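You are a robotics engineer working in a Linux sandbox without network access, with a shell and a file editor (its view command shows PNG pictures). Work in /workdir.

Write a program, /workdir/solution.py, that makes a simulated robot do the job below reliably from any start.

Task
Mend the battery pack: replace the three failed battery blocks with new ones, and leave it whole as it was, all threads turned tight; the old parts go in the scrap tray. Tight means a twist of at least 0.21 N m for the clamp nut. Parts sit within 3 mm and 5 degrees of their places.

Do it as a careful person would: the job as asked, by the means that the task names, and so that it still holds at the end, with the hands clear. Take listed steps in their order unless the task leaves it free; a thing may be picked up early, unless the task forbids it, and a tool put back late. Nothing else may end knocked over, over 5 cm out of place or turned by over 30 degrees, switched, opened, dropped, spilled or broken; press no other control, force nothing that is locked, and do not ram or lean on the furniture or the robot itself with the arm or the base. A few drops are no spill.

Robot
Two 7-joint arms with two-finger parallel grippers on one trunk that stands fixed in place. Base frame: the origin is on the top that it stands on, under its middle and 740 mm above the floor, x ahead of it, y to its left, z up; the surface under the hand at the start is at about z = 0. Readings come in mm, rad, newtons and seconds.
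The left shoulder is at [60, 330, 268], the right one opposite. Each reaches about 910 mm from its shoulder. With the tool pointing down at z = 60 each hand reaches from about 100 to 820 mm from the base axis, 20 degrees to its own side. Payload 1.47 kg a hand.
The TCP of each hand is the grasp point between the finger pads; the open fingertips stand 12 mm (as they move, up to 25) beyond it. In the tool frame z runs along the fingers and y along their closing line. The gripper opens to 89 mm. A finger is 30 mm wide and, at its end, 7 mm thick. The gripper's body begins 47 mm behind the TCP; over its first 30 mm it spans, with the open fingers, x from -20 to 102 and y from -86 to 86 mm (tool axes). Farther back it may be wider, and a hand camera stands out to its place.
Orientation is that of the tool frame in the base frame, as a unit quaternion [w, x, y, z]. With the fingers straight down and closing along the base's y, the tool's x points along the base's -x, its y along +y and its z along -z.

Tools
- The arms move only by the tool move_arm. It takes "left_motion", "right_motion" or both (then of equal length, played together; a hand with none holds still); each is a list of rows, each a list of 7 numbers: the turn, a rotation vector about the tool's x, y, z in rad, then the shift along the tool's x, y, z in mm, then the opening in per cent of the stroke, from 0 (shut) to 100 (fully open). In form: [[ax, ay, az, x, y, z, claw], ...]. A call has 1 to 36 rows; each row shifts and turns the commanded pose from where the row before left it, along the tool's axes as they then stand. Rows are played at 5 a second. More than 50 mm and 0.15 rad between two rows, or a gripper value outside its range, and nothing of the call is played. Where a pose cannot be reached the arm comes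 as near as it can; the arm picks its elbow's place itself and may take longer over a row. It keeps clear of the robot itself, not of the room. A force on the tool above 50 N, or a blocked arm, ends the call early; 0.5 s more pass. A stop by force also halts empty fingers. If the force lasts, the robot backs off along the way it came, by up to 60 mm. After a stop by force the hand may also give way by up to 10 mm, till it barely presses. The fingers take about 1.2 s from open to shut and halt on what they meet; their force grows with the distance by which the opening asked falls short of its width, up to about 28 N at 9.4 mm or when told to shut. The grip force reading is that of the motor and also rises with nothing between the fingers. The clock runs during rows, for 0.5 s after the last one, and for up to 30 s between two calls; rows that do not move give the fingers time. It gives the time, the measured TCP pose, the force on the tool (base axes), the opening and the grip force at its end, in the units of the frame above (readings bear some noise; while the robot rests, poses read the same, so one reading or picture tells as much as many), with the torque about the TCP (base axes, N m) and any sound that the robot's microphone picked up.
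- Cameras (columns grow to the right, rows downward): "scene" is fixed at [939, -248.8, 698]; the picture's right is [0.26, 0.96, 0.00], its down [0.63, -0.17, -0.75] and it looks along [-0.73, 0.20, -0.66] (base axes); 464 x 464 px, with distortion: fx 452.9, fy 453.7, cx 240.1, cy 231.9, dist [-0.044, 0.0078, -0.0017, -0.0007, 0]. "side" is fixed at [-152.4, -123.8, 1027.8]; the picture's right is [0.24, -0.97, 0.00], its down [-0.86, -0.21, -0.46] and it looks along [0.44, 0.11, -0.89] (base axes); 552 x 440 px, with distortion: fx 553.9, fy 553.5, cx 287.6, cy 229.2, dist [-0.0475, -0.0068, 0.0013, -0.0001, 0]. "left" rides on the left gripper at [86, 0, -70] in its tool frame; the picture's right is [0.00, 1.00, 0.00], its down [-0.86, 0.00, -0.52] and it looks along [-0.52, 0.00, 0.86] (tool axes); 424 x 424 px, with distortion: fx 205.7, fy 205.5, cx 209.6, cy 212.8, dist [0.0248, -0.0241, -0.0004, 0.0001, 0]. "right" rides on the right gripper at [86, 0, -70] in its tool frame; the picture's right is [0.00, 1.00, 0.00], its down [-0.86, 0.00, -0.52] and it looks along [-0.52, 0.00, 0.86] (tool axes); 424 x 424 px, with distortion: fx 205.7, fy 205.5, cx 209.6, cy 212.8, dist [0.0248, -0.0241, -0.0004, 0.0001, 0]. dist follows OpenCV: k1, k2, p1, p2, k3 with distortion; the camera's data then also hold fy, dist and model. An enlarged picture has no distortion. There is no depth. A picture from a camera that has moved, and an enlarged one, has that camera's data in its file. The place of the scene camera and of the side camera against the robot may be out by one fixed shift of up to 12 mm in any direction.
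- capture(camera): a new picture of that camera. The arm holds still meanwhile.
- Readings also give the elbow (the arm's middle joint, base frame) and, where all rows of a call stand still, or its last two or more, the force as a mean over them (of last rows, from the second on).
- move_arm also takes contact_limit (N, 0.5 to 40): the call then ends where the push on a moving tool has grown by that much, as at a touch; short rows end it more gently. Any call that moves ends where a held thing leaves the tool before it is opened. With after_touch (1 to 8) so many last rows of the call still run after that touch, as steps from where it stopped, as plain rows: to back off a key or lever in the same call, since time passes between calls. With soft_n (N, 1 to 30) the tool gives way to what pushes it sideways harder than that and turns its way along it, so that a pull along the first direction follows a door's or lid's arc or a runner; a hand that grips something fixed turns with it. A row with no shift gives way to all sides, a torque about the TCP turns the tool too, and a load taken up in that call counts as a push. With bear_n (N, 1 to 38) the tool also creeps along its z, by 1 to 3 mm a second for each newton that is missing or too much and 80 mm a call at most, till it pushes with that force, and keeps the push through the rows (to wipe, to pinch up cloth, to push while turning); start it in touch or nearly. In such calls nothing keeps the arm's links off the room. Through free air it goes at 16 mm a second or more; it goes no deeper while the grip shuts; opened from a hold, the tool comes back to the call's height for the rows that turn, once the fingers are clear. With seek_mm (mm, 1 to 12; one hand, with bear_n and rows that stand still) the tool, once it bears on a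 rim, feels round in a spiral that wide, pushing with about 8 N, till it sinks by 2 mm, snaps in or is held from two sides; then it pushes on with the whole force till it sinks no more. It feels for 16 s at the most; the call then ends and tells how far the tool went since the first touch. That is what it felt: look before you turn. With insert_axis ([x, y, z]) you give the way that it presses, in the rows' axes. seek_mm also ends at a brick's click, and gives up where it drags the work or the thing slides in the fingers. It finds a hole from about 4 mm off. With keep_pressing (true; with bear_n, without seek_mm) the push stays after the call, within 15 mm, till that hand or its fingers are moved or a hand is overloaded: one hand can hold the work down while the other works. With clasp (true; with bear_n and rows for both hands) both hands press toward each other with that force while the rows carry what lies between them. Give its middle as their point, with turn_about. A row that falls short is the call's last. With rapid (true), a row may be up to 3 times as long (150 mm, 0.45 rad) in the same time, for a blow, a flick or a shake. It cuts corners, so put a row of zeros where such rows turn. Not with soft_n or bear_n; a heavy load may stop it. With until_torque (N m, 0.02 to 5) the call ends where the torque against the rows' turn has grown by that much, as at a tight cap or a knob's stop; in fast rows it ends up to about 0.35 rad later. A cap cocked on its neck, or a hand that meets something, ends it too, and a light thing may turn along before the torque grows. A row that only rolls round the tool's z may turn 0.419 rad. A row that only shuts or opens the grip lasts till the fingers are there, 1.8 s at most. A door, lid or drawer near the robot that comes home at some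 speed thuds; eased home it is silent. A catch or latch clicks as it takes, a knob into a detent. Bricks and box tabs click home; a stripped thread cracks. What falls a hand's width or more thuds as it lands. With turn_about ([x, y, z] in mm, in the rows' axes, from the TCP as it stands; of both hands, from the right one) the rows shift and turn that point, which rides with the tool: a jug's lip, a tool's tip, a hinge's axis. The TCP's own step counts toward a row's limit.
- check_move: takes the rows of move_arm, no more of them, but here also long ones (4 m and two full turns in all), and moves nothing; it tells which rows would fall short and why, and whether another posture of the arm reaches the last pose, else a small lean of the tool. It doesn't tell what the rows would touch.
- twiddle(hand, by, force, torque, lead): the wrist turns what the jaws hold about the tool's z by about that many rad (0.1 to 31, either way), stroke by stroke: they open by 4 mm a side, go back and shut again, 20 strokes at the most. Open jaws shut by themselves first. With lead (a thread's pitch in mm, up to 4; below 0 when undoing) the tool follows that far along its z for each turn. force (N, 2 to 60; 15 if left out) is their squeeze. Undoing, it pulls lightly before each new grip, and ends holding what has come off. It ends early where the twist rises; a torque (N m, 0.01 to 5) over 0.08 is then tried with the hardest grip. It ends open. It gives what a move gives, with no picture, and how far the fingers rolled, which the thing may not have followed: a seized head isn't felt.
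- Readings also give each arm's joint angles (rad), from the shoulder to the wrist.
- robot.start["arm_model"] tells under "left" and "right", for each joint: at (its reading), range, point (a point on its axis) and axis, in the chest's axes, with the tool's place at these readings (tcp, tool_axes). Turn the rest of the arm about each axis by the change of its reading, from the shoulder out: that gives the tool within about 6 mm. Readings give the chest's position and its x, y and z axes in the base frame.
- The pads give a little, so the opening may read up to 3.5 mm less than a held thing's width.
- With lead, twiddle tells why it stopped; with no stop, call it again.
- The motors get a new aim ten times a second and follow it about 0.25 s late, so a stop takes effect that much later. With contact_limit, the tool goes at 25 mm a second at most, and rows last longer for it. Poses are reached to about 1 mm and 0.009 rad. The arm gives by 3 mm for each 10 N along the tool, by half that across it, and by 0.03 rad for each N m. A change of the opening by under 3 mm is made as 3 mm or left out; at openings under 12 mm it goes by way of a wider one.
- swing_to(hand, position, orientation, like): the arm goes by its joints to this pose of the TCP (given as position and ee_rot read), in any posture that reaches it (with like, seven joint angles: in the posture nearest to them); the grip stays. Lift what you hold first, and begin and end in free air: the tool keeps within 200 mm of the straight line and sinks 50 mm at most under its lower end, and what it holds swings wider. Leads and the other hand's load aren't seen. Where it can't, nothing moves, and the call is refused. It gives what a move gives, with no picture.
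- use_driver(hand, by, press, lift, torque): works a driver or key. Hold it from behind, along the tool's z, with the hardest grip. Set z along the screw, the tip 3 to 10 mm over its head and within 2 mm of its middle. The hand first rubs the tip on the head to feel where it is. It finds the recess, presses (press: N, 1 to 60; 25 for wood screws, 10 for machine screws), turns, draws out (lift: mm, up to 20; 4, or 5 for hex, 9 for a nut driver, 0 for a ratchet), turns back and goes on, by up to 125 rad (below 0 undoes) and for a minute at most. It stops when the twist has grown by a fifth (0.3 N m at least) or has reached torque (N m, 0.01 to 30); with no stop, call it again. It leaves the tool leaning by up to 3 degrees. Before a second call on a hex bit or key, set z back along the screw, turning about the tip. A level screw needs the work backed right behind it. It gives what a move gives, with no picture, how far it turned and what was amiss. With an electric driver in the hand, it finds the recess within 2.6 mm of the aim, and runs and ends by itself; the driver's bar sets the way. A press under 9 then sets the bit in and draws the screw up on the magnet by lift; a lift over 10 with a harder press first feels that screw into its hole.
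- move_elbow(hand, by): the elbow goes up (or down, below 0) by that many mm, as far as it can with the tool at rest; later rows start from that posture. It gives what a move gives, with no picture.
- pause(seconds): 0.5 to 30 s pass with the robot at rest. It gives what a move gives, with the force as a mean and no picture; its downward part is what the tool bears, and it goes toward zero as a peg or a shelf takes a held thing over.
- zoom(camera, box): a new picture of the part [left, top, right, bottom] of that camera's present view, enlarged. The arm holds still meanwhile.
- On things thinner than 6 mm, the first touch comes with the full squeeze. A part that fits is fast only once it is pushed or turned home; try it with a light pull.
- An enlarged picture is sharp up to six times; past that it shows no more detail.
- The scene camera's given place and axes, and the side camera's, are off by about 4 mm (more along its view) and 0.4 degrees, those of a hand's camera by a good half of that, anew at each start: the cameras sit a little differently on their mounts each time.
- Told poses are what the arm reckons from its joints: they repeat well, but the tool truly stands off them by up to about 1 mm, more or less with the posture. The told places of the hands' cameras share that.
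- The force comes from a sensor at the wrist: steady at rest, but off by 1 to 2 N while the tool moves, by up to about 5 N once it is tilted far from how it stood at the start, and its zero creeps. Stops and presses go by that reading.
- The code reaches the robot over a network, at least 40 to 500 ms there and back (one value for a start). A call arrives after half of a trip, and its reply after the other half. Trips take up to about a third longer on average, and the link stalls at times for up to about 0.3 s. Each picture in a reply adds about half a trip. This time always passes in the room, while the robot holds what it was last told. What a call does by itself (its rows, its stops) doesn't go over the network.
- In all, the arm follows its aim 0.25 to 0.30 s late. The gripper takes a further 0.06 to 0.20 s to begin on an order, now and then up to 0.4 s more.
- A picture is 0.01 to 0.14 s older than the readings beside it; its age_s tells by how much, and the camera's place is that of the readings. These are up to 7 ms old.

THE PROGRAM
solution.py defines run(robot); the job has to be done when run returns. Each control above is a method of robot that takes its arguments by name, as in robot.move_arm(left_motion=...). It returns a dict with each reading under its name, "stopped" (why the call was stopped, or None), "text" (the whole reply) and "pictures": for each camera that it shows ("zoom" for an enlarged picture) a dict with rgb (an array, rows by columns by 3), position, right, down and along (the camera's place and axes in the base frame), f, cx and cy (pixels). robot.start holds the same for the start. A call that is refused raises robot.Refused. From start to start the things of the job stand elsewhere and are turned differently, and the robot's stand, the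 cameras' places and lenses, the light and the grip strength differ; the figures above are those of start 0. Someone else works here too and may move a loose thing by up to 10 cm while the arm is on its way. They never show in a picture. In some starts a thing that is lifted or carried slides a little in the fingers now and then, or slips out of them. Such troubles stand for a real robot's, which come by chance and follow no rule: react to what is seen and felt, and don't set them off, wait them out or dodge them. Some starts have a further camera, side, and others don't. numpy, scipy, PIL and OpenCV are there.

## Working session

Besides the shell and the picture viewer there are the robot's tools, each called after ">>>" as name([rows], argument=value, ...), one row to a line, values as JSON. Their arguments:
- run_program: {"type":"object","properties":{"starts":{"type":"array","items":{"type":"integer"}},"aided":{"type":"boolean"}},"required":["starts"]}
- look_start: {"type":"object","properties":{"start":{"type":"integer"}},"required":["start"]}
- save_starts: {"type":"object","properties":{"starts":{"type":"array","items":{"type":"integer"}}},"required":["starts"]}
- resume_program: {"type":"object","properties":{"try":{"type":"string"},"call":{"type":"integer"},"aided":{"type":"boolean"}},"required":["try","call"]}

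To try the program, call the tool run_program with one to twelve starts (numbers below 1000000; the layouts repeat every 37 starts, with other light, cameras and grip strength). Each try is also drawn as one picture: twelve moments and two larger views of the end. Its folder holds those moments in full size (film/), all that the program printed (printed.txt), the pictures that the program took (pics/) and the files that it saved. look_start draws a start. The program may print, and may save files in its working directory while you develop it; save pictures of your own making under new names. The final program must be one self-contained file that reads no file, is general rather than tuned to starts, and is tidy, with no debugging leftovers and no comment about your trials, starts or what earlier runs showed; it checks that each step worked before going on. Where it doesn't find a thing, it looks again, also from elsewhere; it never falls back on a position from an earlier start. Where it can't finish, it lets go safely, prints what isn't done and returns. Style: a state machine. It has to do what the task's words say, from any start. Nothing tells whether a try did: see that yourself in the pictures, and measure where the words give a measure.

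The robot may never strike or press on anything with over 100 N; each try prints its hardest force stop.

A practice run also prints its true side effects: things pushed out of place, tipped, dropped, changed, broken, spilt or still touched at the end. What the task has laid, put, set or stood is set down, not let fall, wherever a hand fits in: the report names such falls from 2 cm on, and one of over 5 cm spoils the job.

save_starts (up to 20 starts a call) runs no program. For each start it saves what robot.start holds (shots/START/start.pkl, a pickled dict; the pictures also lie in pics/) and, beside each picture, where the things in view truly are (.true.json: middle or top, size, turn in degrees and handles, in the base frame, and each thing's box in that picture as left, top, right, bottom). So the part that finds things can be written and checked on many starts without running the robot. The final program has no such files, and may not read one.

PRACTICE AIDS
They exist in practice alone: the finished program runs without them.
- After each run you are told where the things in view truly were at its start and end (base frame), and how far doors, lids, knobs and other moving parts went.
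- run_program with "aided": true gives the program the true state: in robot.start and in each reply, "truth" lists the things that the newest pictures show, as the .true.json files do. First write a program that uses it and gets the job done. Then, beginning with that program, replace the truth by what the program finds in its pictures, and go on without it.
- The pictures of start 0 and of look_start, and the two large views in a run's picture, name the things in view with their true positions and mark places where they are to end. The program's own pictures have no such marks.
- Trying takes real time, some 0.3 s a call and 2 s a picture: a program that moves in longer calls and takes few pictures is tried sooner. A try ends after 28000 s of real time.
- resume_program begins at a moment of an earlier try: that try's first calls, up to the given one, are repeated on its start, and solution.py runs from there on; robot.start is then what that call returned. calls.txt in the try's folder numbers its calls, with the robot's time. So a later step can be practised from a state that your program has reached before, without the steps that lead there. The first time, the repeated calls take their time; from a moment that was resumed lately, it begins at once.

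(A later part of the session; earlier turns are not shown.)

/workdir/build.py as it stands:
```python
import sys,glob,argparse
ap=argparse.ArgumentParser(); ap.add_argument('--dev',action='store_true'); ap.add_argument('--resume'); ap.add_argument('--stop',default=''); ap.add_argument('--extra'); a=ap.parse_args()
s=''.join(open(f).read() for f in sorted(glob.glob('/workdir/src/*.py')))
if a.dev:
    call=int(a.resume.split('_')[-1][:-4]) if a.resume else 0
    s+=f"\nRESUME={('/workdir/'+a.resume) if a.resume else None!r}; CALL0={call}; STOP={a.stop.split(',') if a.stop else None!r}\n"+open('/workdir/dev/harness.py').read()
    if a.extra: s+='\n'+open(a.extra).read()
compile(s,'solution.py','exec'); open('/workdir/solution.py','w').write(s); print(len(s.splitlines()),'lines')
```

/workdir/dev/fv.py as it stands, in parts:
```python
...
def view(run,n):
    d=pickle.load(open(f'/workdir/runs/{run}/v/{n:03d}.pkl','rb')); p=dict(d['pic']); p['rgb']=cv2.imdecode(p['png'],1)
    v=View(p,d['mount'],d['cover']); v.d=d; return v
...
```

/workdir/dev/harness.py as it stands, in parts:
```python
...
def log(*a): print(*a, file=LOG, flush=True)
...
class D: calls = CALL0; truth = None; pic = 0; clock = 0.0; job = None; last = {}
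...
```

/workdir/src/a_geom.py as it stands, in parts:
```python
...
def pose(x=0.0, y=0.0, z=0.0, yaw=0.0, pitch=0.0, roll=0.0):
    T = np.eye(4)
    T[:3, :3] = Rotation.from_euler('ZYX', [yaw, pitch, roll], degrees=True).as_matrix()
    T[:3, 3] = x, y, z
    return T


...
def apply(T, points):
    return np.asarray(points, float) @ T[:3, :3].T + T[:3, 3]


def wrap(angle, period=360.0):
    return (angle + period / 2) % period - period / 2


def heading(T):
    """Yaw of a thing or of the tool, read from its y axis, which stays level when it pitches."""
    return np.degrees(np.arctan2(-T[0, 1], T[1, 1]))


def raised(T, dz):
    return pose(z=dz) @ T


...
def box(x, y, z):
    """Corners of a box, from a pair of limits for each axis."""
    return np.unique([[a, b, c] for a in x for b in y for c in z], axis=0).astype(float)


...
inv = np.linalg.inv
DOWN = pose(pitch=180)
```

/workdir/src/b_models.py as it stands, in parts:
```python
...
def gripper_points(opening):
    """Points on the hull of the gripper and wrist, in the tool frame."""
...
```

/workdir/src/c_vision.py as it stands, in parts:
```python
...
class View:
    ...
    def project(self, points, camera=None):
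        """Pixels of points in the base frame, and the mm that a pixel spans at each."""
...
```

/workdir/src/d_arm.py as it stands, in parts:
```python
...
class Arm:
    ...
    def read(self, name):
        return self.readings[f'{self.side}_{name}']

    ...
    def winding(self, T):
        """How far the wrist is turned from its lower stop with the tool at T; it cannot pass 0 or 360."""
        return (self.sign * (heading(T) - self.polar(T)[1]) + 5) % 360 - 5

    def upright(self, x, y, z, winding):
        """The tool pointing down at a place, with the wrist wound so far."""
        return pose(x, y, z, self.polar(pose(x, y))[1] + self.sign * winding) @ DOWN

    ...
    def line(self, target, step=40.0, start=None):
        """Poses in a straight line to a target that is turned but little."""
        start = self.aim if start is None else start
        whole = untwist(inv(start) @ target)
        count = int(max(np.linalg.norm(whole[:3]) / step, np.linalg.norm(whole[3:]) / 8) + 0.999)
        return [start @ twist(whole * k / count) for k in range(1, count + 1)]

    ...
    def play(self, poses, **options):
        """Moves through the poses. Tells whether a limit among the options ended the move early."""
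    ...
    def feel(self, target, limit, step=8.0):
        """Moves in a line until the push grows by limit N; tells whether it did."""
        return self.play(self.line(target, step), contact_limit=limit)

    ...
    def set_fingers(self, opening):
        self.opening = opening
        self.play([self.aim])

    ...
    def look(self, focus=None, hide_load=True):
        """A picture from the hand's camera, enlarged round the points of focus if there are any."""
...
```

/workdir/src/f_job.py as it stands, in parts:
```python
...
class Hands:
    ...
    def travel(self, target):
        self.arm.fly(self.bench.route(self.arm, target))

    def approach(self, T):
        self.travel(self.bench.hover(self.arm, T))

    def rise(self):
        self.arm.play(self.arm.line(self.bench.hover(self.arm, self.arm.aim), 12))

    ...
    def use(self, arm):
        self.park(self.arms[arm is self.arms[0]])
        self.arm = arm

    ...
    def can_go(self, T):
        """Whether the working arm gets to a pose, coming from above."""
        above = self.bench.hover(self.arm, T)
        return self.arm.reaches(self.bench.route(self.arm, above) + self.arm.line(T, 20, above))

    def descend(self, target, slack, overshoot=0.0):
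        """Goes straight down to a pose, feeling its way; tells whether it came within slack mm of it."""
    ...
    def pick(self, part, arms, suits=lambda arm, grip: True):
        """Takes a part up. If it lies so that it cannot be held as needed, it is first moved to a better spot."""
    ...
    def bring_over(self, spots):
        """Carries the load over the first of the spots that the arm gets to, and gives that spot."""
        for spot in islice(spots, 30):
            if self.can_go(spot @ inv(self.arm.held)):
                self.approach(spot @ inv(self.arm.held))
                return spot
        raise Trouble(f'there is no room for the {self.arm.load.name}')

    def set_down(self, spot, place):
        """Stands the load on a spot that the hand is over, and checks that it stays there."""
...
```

View /workdir/tmp/m.png

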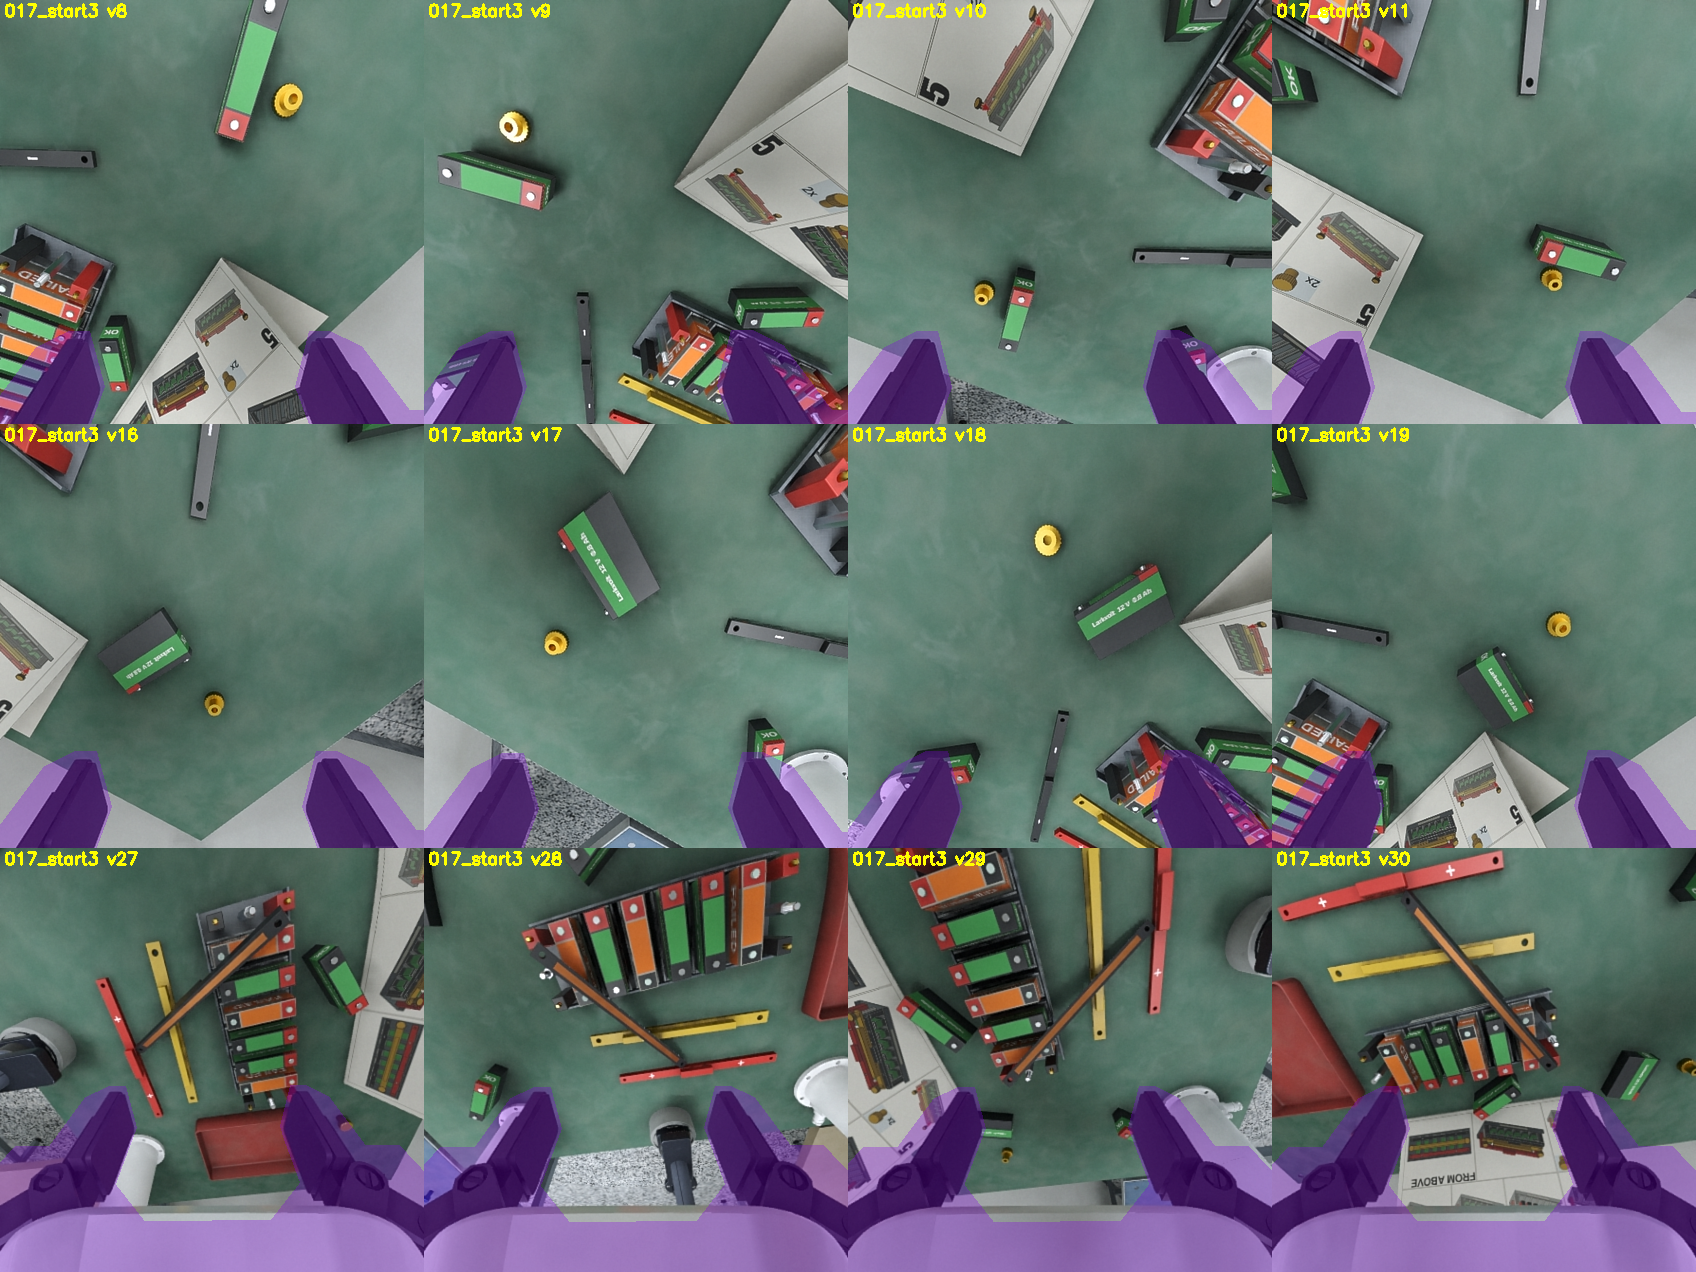

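```bash
cd /workdir && cat > dev/rect.py <<'E'
from fv import *
def rect(v, T, ur, vr, s=5, tick=10):
    """picture of the plane z=0 of frame T"""
    u=np.arange(ur[0],ur[1],1/s); w=np.arange(vr[1],vr[0],-1/s)
    P=np.stack([*np.meshgrid(u,w),np.zeros((len(w),len(u)))],-1)
    px=v.project(apply(T,P))[0].astype(np.float32)
    im=cv2.remap(v.rgb,px[...,0],px[...,1],cv2.INTER_CUBIC).clip(0,255)[:,:,::-1].astype(np.uint8).copy()
    for a in range(int(np.ceil(ur[0]/tick))*tick,int(ur[1]),tick):
        x=int((a-ur[0])*s); im[::4,x]=(255,255,0)
        if a%(2*tick)==0: cv2.putText(im,str(a),(x+1,im.shape[0]-3),0,0.35,(255,255,255),1)
    for a in range(int(np.ceil(vr[0]/tick))*tick,int(vr[1]),tick):
        y=min(int((vr[1]-a)*s),im.shape[0]-1); im[y,::4]=(255,255,0); cv2.putText(im,str(a),(1,y-1),0,0.35,(255,255,255),1)
    return im
def sheet(rows,path='/workdir/tmp/m.png'):
    R=[]
    for r in rows:
        h=max(i.shape[0] for i in r); R.append(np.hstack([np.pad(i,((0,h-i.shape[0]+4),(0,4),(0,0))) for i in r]))
    w=max(r.shape[1] for r in R); cv2.imwrite(path,np.vstack([np.pad(r,((0,0),(0,w-r.shape[1]),(0,0))) for r in R]))
E
cd dev && python - <<'E'
from rect import *
r='017_start3'
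a=rect(view(r,18),pose(506,294,25,-166),(-55,55),(-55,55),4)
b=rect(view(r,17),pose(506,294,25,-166),(-55,55),(-55,55),4)
for n in range(1,5): print([ (t['name'],t['centre'],t['yaw']) for t in view(r,n).d['truth'] if 'bar' in t['name']])
c=rect(view(r,1),pose(231,180,24,-150),(-160,160),(-15,15),4)
d=rect(view(r,3),pose(238,-32,24,-92),(-160,160),(-15,15),4)
e=rect(view(r,3),pose(150,-61,24,-90),(-160,160),(-15,15),4)
f=rect(view(r,3),pose(238,-32,0,-92)@pose(y=6,roll=90),(-160,160),(-10,35),4)
g=rect(view(r,4),pose(238,-32,0,-92)@pose(y=-6,roll=90),(-160,160),(-10,35),4)
v=view('015_start0',38); print([t for t in v.d['truth'] if 'failed' in t['name']])
h=rect(view('015_start0',40),pose(362,-344,4,90)@pose(y=12.5,roll=90),(-55,55),(-10,75),4)
sheet([[a,b,h],[c],[d],[e],[f],[g]])
E
ls /workdir/runs/00*_start*/ | head -40
```

```text
[('clamp bar', [220.0, -30.0, 12.0], -90.0), ('red bus bar', [150.0, -61.0, 12.0], -90.0), ('black bus bar', [231.0, 180.0, 12.0], -150.0)]
[('clamp bar', [220.0, -30.0, 12.0], -90.0), ('red bus bar', [150.0, -61.0, 12.0], -90.0), ('black bus bar', [231.0, 180.0, 12.0], -150.0)]
[('clamp bar', [238.0, -32.0, 12.0], -92.0), ('red bus bar', [150.0, -61.0, 12.0], -90.0), ('black bus bar', [231.0, 180.0, 12.0], -150.0)]
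[('clamp bar', [238.0, -32.0, 12.0], -92.0), ('red bus bar', [150.0, -61.0, 12.0], -90.0), ('black bus bar', [231.0, 180.0, 12.0], -150.0)]
[{'name': 'failed battery block', 'centre': [315.0, 95.0, 39.0], 'size': [25.0, 96.0, 66.0], 'yaw': -90.0, 'tilt': 0, 'foot_top_z': [6.0, 72.0]}, {'name': 'failed battery block', 'centre': [315.0, 11.0, 39.0], 'size': [25.0, 96.0, 66.0], 'yaw': -90.0, 'tilt': 0, 'foot_top_z': [6.0, 72.0]}, {'name': 'failed battery block', 'centre': [363.0, -345.0, 37.0], 'size': [25.0, 96.0, 66.0], 'yaw': 0.0, 'tilt': 0, 'foot_top_z': [4.0, 70.0]}]
/workdir/runs/002_start0/:
a0.pkl
a0.png
a1.pkl
a1.png
a10.pkl
a10.png
a2.pkl
a2.png
a3.pkl
a3.png
a4.pkl
a4.png
a5.pkl
a5.png
a6.pkl
a6.png
a7.pkl
a7.png
a8.pkl
a8.png
a9.pkl
a9.png
calls.txt
film
film.png
pics
printed.txt
solution.py

/workdir/runs/003_start0/:
b0.pkl
b0.png
b1.pkl
b1.png
b2.pkl
b2.png
b3.pkl
b3.png
calls.txt
```

View /workdir/tmp/m.png

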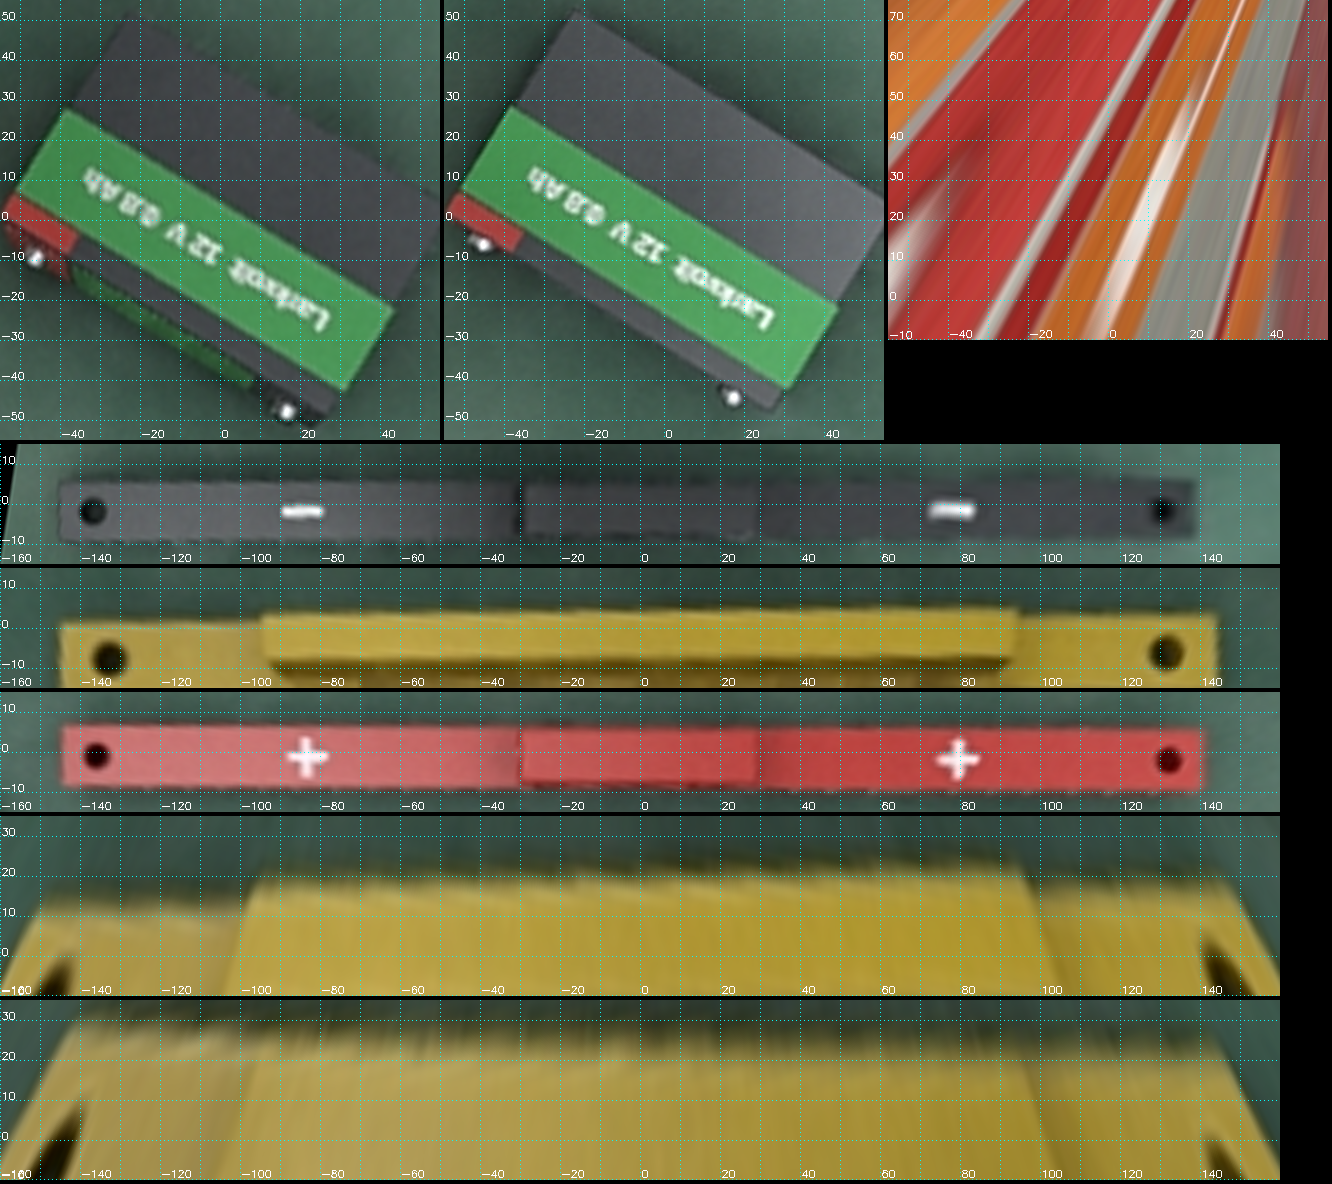

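```bash
cd /workdir/dev && python - <<'E'
from rect import *
import glob
r='016_start3'; P=pose(365,-10,0,0)
rows=[[rect(view(r,n),P@pose(z=z,yaw=90),(60,180),(-80,80),3) for n,z in ((51,0),(51,6),(51,20),(11,6))],
 [rect(view(r,n),P@pose(z=z,yaw=90),(60,180),(-80,80),3) for n,z in ((11,20),(11,72),(11,82))]+[rect(view(r,35),P@pose(z=6,yaw=90),(-60,60),(-80,80),3)]]
sheet(rows)
E
cd ..; python dev/fv.py 4 1 016_start3:6,36,40,4 015_start0:34,22,26,30 ; cp tmp/m.png tmp/m2.png; cd dev; python - <<'E'
from rect import *
r='016_start3'; P=pose(365,-10,0,0)
rows=[[rect(view(r,n),P@pose(z=z,yaw=90),(60,180),(-80,80),3) for n,z in ((51,0),(51,6),(51,20),(11,6))],
 [rect(view(r,n),P@pose(z=z,yaw=90),(60,180),(-80,80),3) for n,z in ((11,20),(11,72),(11,82))]+[rect(view(r,35),P@pose(z=6,yaw=90),(-60,60),(-80,80),3)]]
sheet(rows)
E
```

```text
(no output)
```

View /workdir/tmp/m.png

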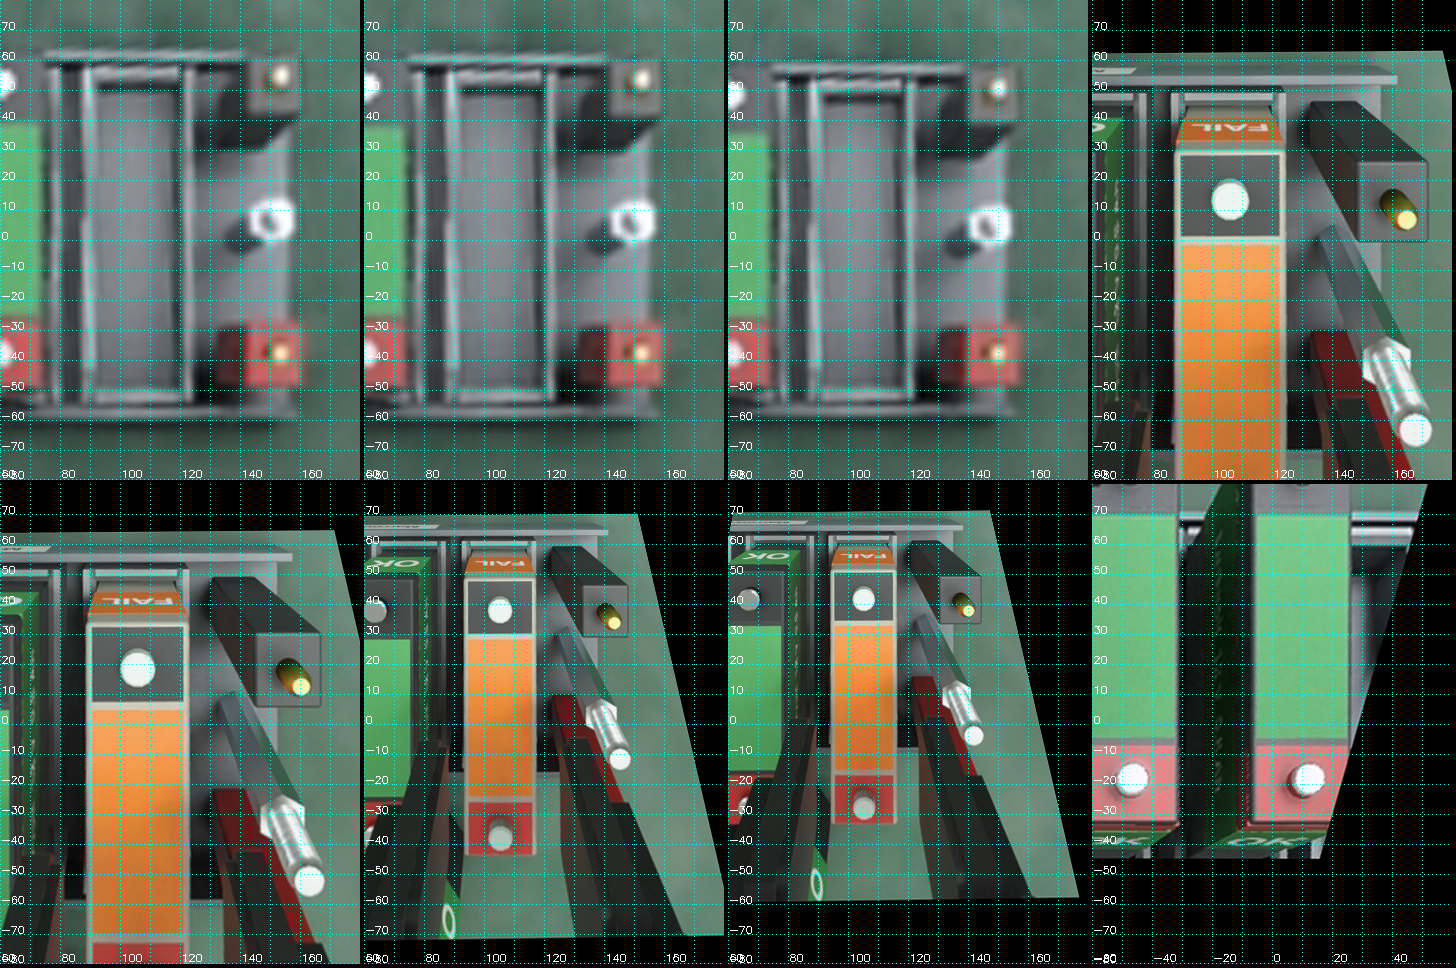

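View /workdir/tmp/m2.png

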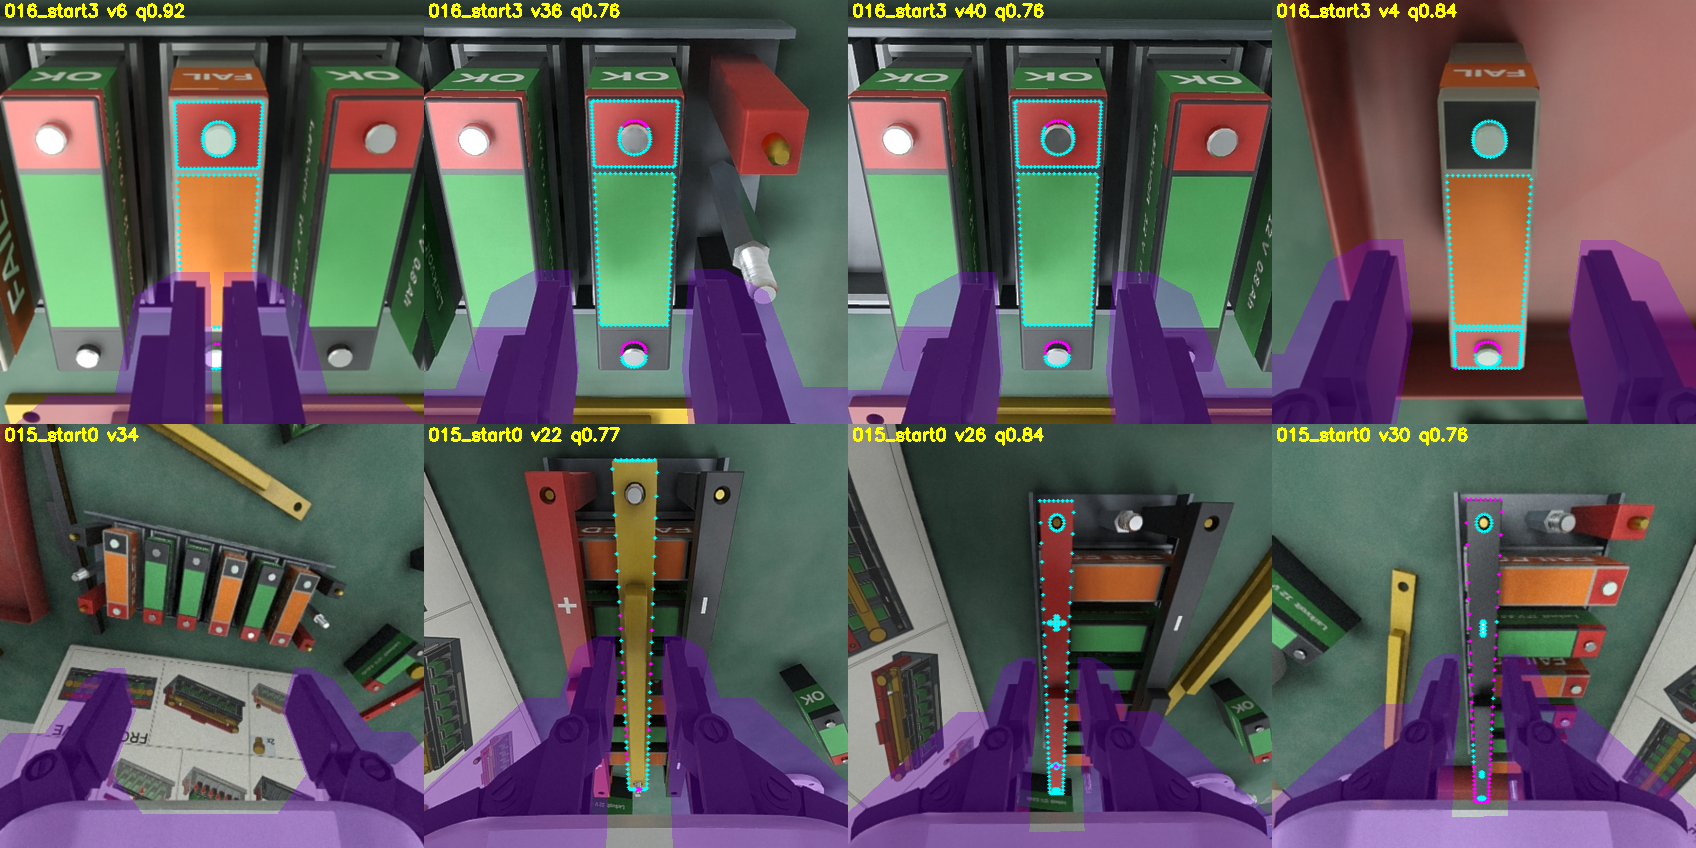

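```bash
cd /workdir && cat > dev/x3.py <<'E'
def truth_of(job, name, near):
    job.arm.look()
    ts = [t for t in D.truth if t['name'] == name and 'centre' in t]
    t = min(ts, key=lambda t: np.linalg.norm(np.array(t['centre'][:2]) - near[:2])) if ts else None
    log('   TRUTH', name, t['centre'], t['yaw'], t['tilt']); return t
def lowest(T, pts): return apply(T, pts)[:, 2].min()
def tilt_release(job, bar, P, grip, width, spot, roll, name):
    """P: bar pose, grip in the bar frame; roll: the bar's roll at the release"""
    arm = job.arm; arm.opening = width + 14
    job.approach(P @ grip); job.descend(P @ grip, 2); arm.set_fingers(0)
    arm.load, arm.held, bar.place = bar, inv(arm.pose) @ P, 'hand'
    job.rise()
    goal = spot @ pose(roll=roll); tool = goal @ inv(arm.held)
    lb = lowest(goal, box((-149, 149), (-bar.model.size[1] / 2, bar.model.size[1] / 2), (0, 8))); lg = lowest(tool, gripper_points(width))
    log('   lowest bar', lb, 'gripper', lg, 'tool tilt', np.degrees(np.arccos(-tool[2, 2])), 'winding', arm.winding(tool))
    tool = raised(tool, -min(lb, lg))
    if not job.can_go(raised(tool, 3)): log('   CANNOT')
    job.approach(tool); job.descend(tool, 4, 6)
    log('   touch at', arm.pose[2, 3] - tool[2, 3])
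    arm.play([raised(arm.aim, 3)]); arm.load = None; bar.place = 'unknown'
    arm.set_fingers(width + 6)
    arm.play(arm.line(arm.aim @ pose(z=-30), 6)); job.rise()
    job.travel(arm.upright(spot[0, 3], spot[1, 3], 200, arm.winding(arm.aim)))
    return truth_of(job, name, spot[:3, 3])
def experiment(job):
    L, R = job.arms
    job.use(L); L.opening = 40
    job.travel(L.upright(420, 380, 200, 180))
    job.bench.parts = []
    for r in (280, 380, 480, 580):
      for pitch in (55, -35):
        out = []
        for w in (30, 60, 90, 120, 150, 180, 210, 240, 270, 300, 330):
            T = L.upright(60 + r * np.cos(0.1), 330 + r * np.sin(0.1), 30, w) @ pose(pitch=pitch)
            out.append('+' if job.can_go(T) else '.')
        log('   REACH r', r, 'pitch', pitch, 'camera z', round(apply(T, (86, 0, -70))[2]), ''.join(out))
      for roll in (52, -52):
        out = []
        for w in (30, 60, 90, 120, 150, 180, 210, 240, 270, 300, 330):
            T = L.upright(60 + r * np.cos(0.1), 330 + r * np.sin(0.1), 30, w) @ pose(roll=roll)
            out.append('+' if job.can_go(T) else '.')
        log('   REACH r', r, 'roll', roll, ''.join(out))
    job.bench.parts = job.parts
    bar = job.bus_bars[1]
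    # drag
    L.set_fingers(0); T = bar.pose @ pose(z=24 + 25) @ DOWN
    if not 25 < L.winding(T) < 330: T = T @ pose(yaw=180)
    job.approach(T); L.feel(raised(T, -4), 4)
    L.play(L.line(pose(-12, 21, 0) @ L.aim, 6), bear_n=7); job.rise()
    t = truth_of(job, 'black bus bar', bar.pose[:3, 3]); bar.pose = pose(*t['centre'][:2], 0, heading(bar.pose) + wrap(t['yaw'] - heading(bar.pose), 180))
    job.spares[0].place = job.spares[0].place
    for bar, name, w in ((job.bus_bars[1], 'black bus bar', 14), (job.clamp, 'clamp bar', 12)):
        spot = pose(330, 290, 0, 90) if w == 14 else pose(260, 330, 0, 90)
        P = bar.pose if 25 < L.winding(bar.pose @ DOWN) < 330 else bar.pose @ pose(yaw=180)
        t = tilt_release(job, bar, P, pose(z=14 + 25) @ DOWN, w, spot, -56, name)
        for k, roll in enumerate((-38, -34)):
            if t['tilt'] < 45: break
            side = t['tilt'] > 0
            P = pose(*t['centre'], 90 + wrap(t['yaw'] - 90, 180)) @ pose(roll=-90) @ pose(z=-12)
            grip = inv(P) @ pose(*t['centre'][:2], 25 + 7, heading(spot)) @ DOWN
            t = tilt_release(job, bar, P, grip, 24, spot, roll, name)
            if k == 0 and t['tilt'] < 45:
                P = pose(*t['centre'][:2], 0, 90 + wrap(t['yaw'] - 90, 180))
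                t = tilt_release(job, bar, P, pose(z=14 + 25) @ DOWN, w, spot, -56, name)
        bar.place, bar.pose = 'table', pose(*t['centre'][:2], 0, t['yaw'])
E
python build.py --dev --resume runs/015_start3/state_183.pkl --extra dev/x3.py
```

```text
1381 lines
```

>>> resume_program(try="015_start3", call=183, aided=true)

```text
start 3: the program ran to its end; ended at 352 s after 182 calls; force stops 0; side effects: bp minus is still touched; picture: runs/018_start3/film.png
truly, at the start (base frame, mm): battery block middle [489.0, 30.0, 33.0], turned -147.0 degrees; battery block middle [365.0, 53.0, 39.0], turned -90.0 degrees; battery block middle [456.0, 393.0, 33.0], turned -165.0 degrees; battery block middle [365.0, -31.0, 39.0], turned -90.0 degrees; battery block middle [365.0, -73.0, 39.0], turned -90.0 degrees; battery block middle [183.0, 342.0, 33.0], turned -129.0 degrees; clamp bar middle [365.0, -10.0, 80.0], turned -90.0 degrees; red bus bar middle [403.0, -10.0, 84.0], turned -90.0 degrees; black bus bar middle [327.0, -10.0, 84.0], turned -90.0 degrees; clamp nut middle [365.0, 130.0, 91.0], turned -90.0 degrees; clamp nut middle [365.0, -150.0, 91.0], turned -90.0 degrees; failed battery block middle [365.0, 95.0, 39.0], turned -90.0 degrees; failed battery block middle [365.0, 11.0, 39.0], turned -90.0 degrees; failed battery block middle [365.0, -115.0, 39.0], turned -90.0 degrees; scrap tray top [345.0, -340.0, 4.0], turned -90.0 degrees; scrap tray middle [345.0, -340.0, 20.0], turned -90.0 degrees
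truly, at the end (base frame, mm): battery block middle [489.0, 30.0, 33.0], turned -147.0 degrees; battery block middle [365.0, 53.0, 39.0], turned -90.0 degrees; battery block middle [456.0, 393.0, 33.0], turned -165.0 degrees; battery block middle [365.0, -31.0, 39.0], turned -90.0 degrees; battery block middle [365.0, -73.0, 39.0], turned -90.0 degrees; battery block middle [183.0, 342.0, 33.0], turned -129.0 degrees; clamp bar middle [220.0, -30.0, 12.0], turned -90.0 degrees; red bus bar middle [150.0, -61.0, 12.0], turned -90.0 degrees; black bus bar middle [212.0, 218.0, 12.0], turned -148.0 degrees; clamp nut middle [491.0, 270.0, 15.0], turned 122.0 degrees; clamp nut middle [559.0, -298.0, 15.0], turned 56.0 degrees; failed battery block middle [365.0, 95.0, 39.0], turned -90.0 degrees; failed battery block middle [365.0, 11.0, 39.0], turned -90.0 degrees; failed battery block middle [365.0, -115.0, 39.0], turned -90.0 degrees; scrap tray top [345.0, -340.0, 4.0], turned -90.0 degrees; battery cradle middle [365.0, -10.0, 43.0], turned -90.0 degrees
Traceback (most recent call last):
  File "solution.py", line 1311, in run
    if 'experiment' in globals(): experiment(job)
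                                  ~~~~~~~~~~^^^^^
  File "solution.py", line 1365, in experiment
    L.play(L.line(pose(-12, 21, 0) @ L.aim, 6), bear_n=7); job.rise()
    ~~~~~~^^^^^^^^^^^^^^^^^^^^^^^^^^^^^^^^^^^^^^^^^^^^^^^
  File "solution.py", line 508, in play
    raise Trouble(f'the {self.side} arm did not get there')
<run_path>.Trouble: the left arm did not get there

clock 352 calls 365
```

```bash
cd /workdir; grep -E '===|TROUBLE|TRUTH|REACH|lowest|touch at|CANNOT|heard|Error|File|left the|reach;' runs/018_start3/log.txt | cut -c1-200; grep check runs/018_start3/log.txt | grep -v 'every row' | cut -d' ' -f3- | sed 's/[0-9]\+/N/g' | sort | uniq -c | sort -rn | head -8
```

```text
   REACH r 280 pitch 55 camera z 141 ++++...++++
   REACH r 280 pitch -35 camera z 38 +++++++++++
   REACH r 280 roll 52 +...+++++++
   REACH r 280 roll -52 +++++++....
   REACH r 380 pitch 55 camera z 141 +++++++++++
   REACH r 380 pitch -35 camera z 38 +++++++++++
   REACH r 380 roll 52 +++++++++++
   REACH r 380 roll -52 +++++++++.+
   REACH r 480 pitch 55 camera z 141 +++++++++++
   REACH r 480 pitch -35 camera z 38 +++++++++++
   REACH r 480 roll 52 +++++++++++
   REACH r 480 roll -52 +++++++++++
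   REACH r 580 pitch 55 camera z 141 .++++++++..
   REACH r 580 pitch -35 camera z 38 ++++...++++
   REACH r 580 roll 52 ++++++....+
   REACH r 580 roll -52 ....+++++++
  File "solution.py", line 1311, in run
  File "solution.py", line 1365, in experiment
  File "solution.py", line 508, in play
      4 left hand would fall short: row N (row N: the arm is stretched; short by N.N mm and N.N rad; another posture of the arm reaches the last pose)
      2 left hand would fall short: row N, N, N (row N: the arm is stretched; short by N.N mm and N.N rad; no clear posture reaches the last pose from here; it does with the tool turned by [N.N, -N.N
      2 left hand would fall short: row N, N (row N: the arm is stretched; short by N.N mm and N.N rad; no clear posture reaches the last pose from here; it does with the tool turned by [N.N, -N.N, 
      1 left hand would fall short: row N, N, N, N, N, N, N, N, N, N, N (row N: joint N, N at its end (N is at the shoulder); short by N.N mm and N.N rad; another posture of the arm reaches the l
      1 left hand would fall short: row N, N, N, N, N, N, N, N, N, N, N (row N: joint N at its end (N is at the shoulder); short by N.N mm and N.N rad; no clear posture reaches the last pose fro
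      1 left hand would fall short: row N, N, N, N, N, N, N, N, N, N, N (row N: joint N at its end (N is at the shoulder); short by N.N mm and N.N rad; another posture of the arm reaches the last
      1 left hand would fall short: row N, N, N, N, N, N, N, N, N, N (row N: joint N, N at its end (N is at the shoulder); short by N.N mm and N.N rad; no clear posture reaches the last pose from
      1 left hand would fall short: row N, N, N, N, N, N, N, N, N (row N: the arm is stretched; short by N.N mm and N.N rad; no clear posture reaches the last pose from here; it does with the tool
```

```bash
cd /workdir && grep -v check runs/018_start3/log.txt | grep -E '^[0-9]' | tail -5 | cut -c1-500; grep 'another posture' runs/018_start3/log.txt | head -2; grep -v check runs/018_start3/calls.txt | tail -3
```

```text
185 330.1 l travel/fly n9  p[419.3, 379.9, 201.2] y-171.7 j22 F[0.4 0.6 0.5] T0.0 w40.5
362 343.9 l experiment/set_fingers n1  p[419.1, 380.0, 201.2] y-171.9 j22 F[0.2 0.5 0.2] T0.0 w0.0
363 346.5 l travel/fly n10  p[219.6, 202.0, 106.0] y-150.1 j77 F[-0.5  0.5  0.5] T0.01 w0.0
364 349.8 l experiment/feel n8 [4] p[219.6, 201.5, 47.7] y-150.2 j82 F[-0.3  0.5  1. ] T0.0 w0.0 stopped in row 8 (left hand): touch
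365 351.8 l run/experiment n5 [7] p[211.6, 219.7, 48.3] y-150.1 j104 F[ 2.3 -3.   9.8] T0.01 w0.0 left hand out of reach, approached as far as the arm can: row 5 (row 5: the arm would meet the robot's body; short by 1.0 mm and 0.0 rad)
190 check left hand would fall short: row 8, 9, 10, 11, 12, 13, 14, 15 (row 8: joint 2, 4 at its end (1 is at the shoulder); short by 9.0 mm and 0.122 rad; another posture of the arm reaches the last pose)
192 check left hand would fall short: row 8, 9, 10, 11, 12, 13, 14, 15 (row 8: joint 4 at its end (1 is at the shoulder); short by 10.0 mm and 0.122 rad; another posture of the arm reaches the last pose)
363 346.5 s move_arm
364 349.8 s move_arm
365 351.8 s move_arm
```

```bash
cd /workdir && sed -i 's/for r in (280, 380, 480, 580):/for r in ():/; s/pose(-12, 21, 0) @ L.aim/pose(20, -30, 0) @ L.aim/' dev/x3.py && python build.py --dev --resume runs/015_start3/state_183.pkl --extra dev/x3.py
```

```text
1381 lines
```

>>> resume_program(try="015_start3", call=183, aided=true)

```text
start 3: the program ran to its end; ended at 350 s after 13 calls; force stops 0; side effects: bp minus is still touched; picture: runs/019_start3/film.png
truly, at the start (base frame, mm): battery block middle [489.0, 30.0, 33.0], turned -147.0 degrees; battery block middle [365.0, 53.0, 39.0], turned -90.0 degrees; battery block middle [456.0, 393.0, 33.0], turned -165.0 degrees; battery block middle [365.0, -31.0, 39.0], turned -90.0 degrees; battery block middle [365.0, -73.0, 39.0], turned -90.0 degrees; battery block middle [183.0, 342.0, 33.0], turned -129.0 degrees; clamp bar middle [365.0, -10.0, 80.0], turned -90.0 degrees; red bus bar middle [403.0, -10.0, 84.0], turned -90.0 degrees; black bus bar middle [327.0, -10.0, 84.0], turned -90.0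 degrees; clamp nut middle [365.0, 130.0, 91.0], turned -90.0 degrees; clamp nut middle [365.0, -150.0, 91.0], turned -90.0 degrees; failed battery block middle [365.0, 95.0, 39.0], turned -90.0 degrees; failed battery block middle [365.0, 11.0, 39.0], turned -90.0 degrees; failed battery block middle [365.0, -115.0, 39.0], turned -90.0 degrees; scrap tray top [345.0, -340.0, 4.0], turned -90.0 degrees; scrap tray middle [345.0, -340.0, 20.0], turned -90.0 degrees
truly, at the end (base frame, mm): battery block middle [489.0, 30.0, 33.0], turned -147.0 degrees; battery block middle [365.0, 53.0, 39.0], turned -90.0 degrees; battery block middle [456.0, 393.0, 33.0], turned -165.0 degrees; battery block middle [365.0, -31.0, 39.0], turned -90.0 degrees; battery block middle [365.0, -73.0, 39.0], turned -90.0 degrees; battery block middle [183.0, 342.0, 33.0], turned -129.0 degrees; clamp bar middle [220.0, -30.0, 12.0], turned -90.0 degrees; red bus bar middle [150.0, -61.0, 12.0], turned -90.0 degrees; black bus bar middle [238.0, 172.0, 91.0], turned -148.0 degrees; clamp nut middle [491.0, 270.0, 15.0], turned 122.0 degrees; clamp nut middle [559.0, -298.0, 15.0], turned 56.0 degrees; failed battery block middle [365.0, 95.0, 39.0], turned -90.0 degrees; failed battery block middle [365.0, 11.0, 39.0], turned -90.0 degrees; failed battery block middle [365.0, -115.0, 39.0], turned -90.0 degrees; scrap tray top [345.0, -340.0, 4.0], turned -90.0 degrees; battery cradle middle [365.0, -10.0, 43.0], turned -90.0 degrees
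run
    if 'experiment' in globals(): experiment(job)
                                  ~~~~~~~~~~^^^^^
  File "solution.py", line 1371, in experiment
    t = tilt_release(job, bar, P, pose(z=14 + 25) @ DOWN, w, spot, -56, name)
  File "solution.py", line 1333, in tilt_release
    if not job.can_go(raised(tool, 3)): log('   CANNOT')
           ~~~~~~~~~~^^^^^^^^^^^^^^^^^
  File "solution.py", line 709, in can_go
    above = self.bench.hover(self.arm, T)
  File "solution.py", line 653, in hover
    raise Trouble('there is no room for the hand')
<run_path>.Trouble: there is no room for the hand

clock 350 calls 196
```

```bash
cd /workdir; grep -E '===|TROUBLE|TRUTH|REACH|lowest|touch at|CANNOT|heard|Error|File|left the|reach,|\[7\]|fall short' runs/019_start3/log.txt | cut -c1-220
```

```text
189 339.6 l run/experiment n7 [7] p[238.9, 172.3, 47.8] y-150.0 j82 F[-2.8  2.8  7.9] T0.0 w0.0
   TRUTH black bus bar [238.0, 172.0, 12.0] -148.0 0
   lowest bar -6.632300580440334 gripper -5.217049045402717 tool tilt 55.858310009059544 winding 99.59387677239548
  File "solution.py", line 1311, in run
  File "solution.py", line 1371, in experiment
  File "solution.py", line 1333, in tilt_release
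    if not job.can_go(raised(tool, 3)): log('   CANNOT')
  File "solution.py", line 709, in can_go
  File "solution.py", line 653, in hover
```

```bash
cd /workdir && python - <<'E'
s=open('dev/x3.py').read()
i=s.index("    bar = job.bus_bars[1]\n")
s=s[:i]+'''    for bar, name, w in ((job.bus_bars[1], 'black bus bar', 14), (job.clamp, 'clamp bar', 12)):
        y = 480 if w == 14 else 530
        def ok(T): return 25 < L.winding(T) < 330
        P = bar.pose
        for k, roll in enumerate((38, 33)):
            P = P if ok(P @ DOWN) else P @ pose(yaw=180)
            t = tilt_release(job, bar, P, pose(z=14 + 25) @ DOWN, w, pose(400, y, 0, 180), 56, name)
            if t['tilt'] < 45: break
            P = pose(*t['centre'], 180 + wrap(t['yaw'], 180)) @ pose(roll=90) @ pose(z=-12)
            grip = inv(P) @ pose(*t['centre'][:2], 25 + 7, heading(pose(yaw=180 + wrap(t['yaw'], 180)))) @ DOWN
            t = tilt_release(job, bar, P, grip, 24, pose(400, y, 0, 180), roll, name)
            if t['tilt'] > 45: break
            P = pose(*t['centre'][:2], 0, t['yaw'])
        bar.place, bar.pose = 'table', pose(*t['centre'][:2], 0, t['yaw'])
        if w == 14 and t['tilt'] < 45:
            job.pick(bar, [L]); job.set_down(job.bring_over([pose(230, 190, 0, -60), pose(230, 190, 0, 120)]), 'table')
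'''
s=s.replace("arm = job.arm; arm.opening = width + 14","arm = job.arm; arm.opening = width + 14; job.bench.parts = [p for p in job.parts if p is not bar]")
open('dev/x3.py','w').write(s)
E
python build.py --dev --resume runs/015_start3/state_183.pkl --extra dev/x3.py
```

```text
1375 lines
```

>>> resume_program(try="015_start3", call=183, aided=true)

```text
start 3: the program ran to its end; ended at 378 s after 34 calls; force stops 0; side effects: bp minus is still touched; picture: runs/020_start3/film.png
truly, at the start (base frame, mm): battery block middle [489.0, 30.0, 33.0], turned -147.0 degrees; battery block middle [365.0, 53.0, 39.0], turned -90.0 degrees; battery block middle [456.0, 393.0, 33.0], turned -165.0 degrees; battery block middle [365.0, -31.0, 39.0], turned -90.0 degrees; battery block middle [365.0, -73.0, 39.0], turned -90.0 degrees; battery block middle [183.0, 342.0, 33.0], turned -129.0 degrees; clamp bar middle [365.0, -10.0, 80.0], turned -90.0 degrees; red bus bar middle [403.0, -10.0, 84.0], turned -90.0 degrees; black bus bar middle [327.0, -10.0, 84.0], turned -90.0 degrees; clamp nut middle [365.0, 130.0, 91.0], turned -90.0 degrees; clamp nut middle [365.0, -150.0, 91.0], turned -90.0 degrees; failed battery block middle [365.0, 95.0, 39.0], turned -90.0 degrees; failed battery block middle [365.0, 11.0, 39.0], turned -90.0 degrees; failed battery block middle [365.0, -115.0, 39.0], turned -90.0 degrees; scrap tray top [345.0, -340.0, 4.0], turned -90.0 degrees; scrap tray middle [345.0, -340.0, 20.0], turned -90.0 degrees
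truly, at the end (base frame, mm): battery block middle [489.0, 30.0, 33.0], turned -147.0 degrees; battery block middle [365.0, 53.0, 39.0], turned -90.0 degrees; battery block middle [456.0, 393.0, 33.0], turned -165.0 degrees; battery block middle [365.0, -31.0, 39.0], turned -90.0 degrees; battery block middle [365.0, -73.0, 39.0], turned -90.0 degrees; battery block middle [183.0, 342.0, 33.0], turned -129.0 degrees; clamp bar middle [220.0, -30.0, 12.0], turned -90.0 degrees; red bus bar middle [150.0, -61.0, 12.0], turned -90.0 degrees; black bus bar middle [231.0, 189.0, 24.0], turned -60.0 degrees; clamp nut middle [491.0, 270.0, 15.0], turned 122.0 degrees; clamp nut middle [559.0, -298.0, 15.0], turned 56.0 degrees; failed battery block middle [365.0, 95.0, 39.0], turned -90.0 degrees; failed battery block middle [365.0, 11.0, 39.0], turned -90.0 degrees; failed battery block middle [365.0, -115.0, 39.0], turned -90.0 degrees; scrap tray top [345.0, -340.0, 4.0], turned -90.0 degrees; battery cradle middle [365.0, -10.0, 43.0], turned -90.0 degrees
l last):
  File "solution.py", line 1311, in run
    if 'experiment' in globals(): experiment(job)
                                  ~~~~~~~~~~^^^^^
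  File "solution.py", line 1375, in experiment
    job.pick(bar, [L]); job.set_down(job.bring_over([pose(230, 190, 0, -60), pose(230, 190, 0, 120)]), 'table')
                        ~~~~~~~~~~~~^^^^^^^^^^^^^^^^^^^^^^^^^^^^^^^^^^^^^^^^^^^^^^^^^^^^^^^^^^^^^^^^^^^^^^^^^^^
  File "solution.py", line 865, in set_down
    raise Trouble(f'the {part.name} met something on its way down')
<run_path>.Trouble: the black bus bar met something on its way down

clock 378 calls 217
```

```bash
cd /workdir; grep -E '===|TROUBLE|TRUTH|REACH|lowest|touch at|CANNOT|heard|Error|File|left the|reach,|\[7\]|fall short' runs/020_start3/log.txt | cut -c1-220
```

```text
   lowest bar -6.632300580440334 gripper -4.77672297852391 tool tilt 56.059051237542946 winding 152.10672907211756
   touch at 0.5740430658756672
   TRUTH black bus bar [399.0, 480.0, 12.0] 180.0 0
  File "solution.py", line 1311, in run
  File "solution.py", line 1375, in experiment
  File "solution.py", line 865, in set_down
```

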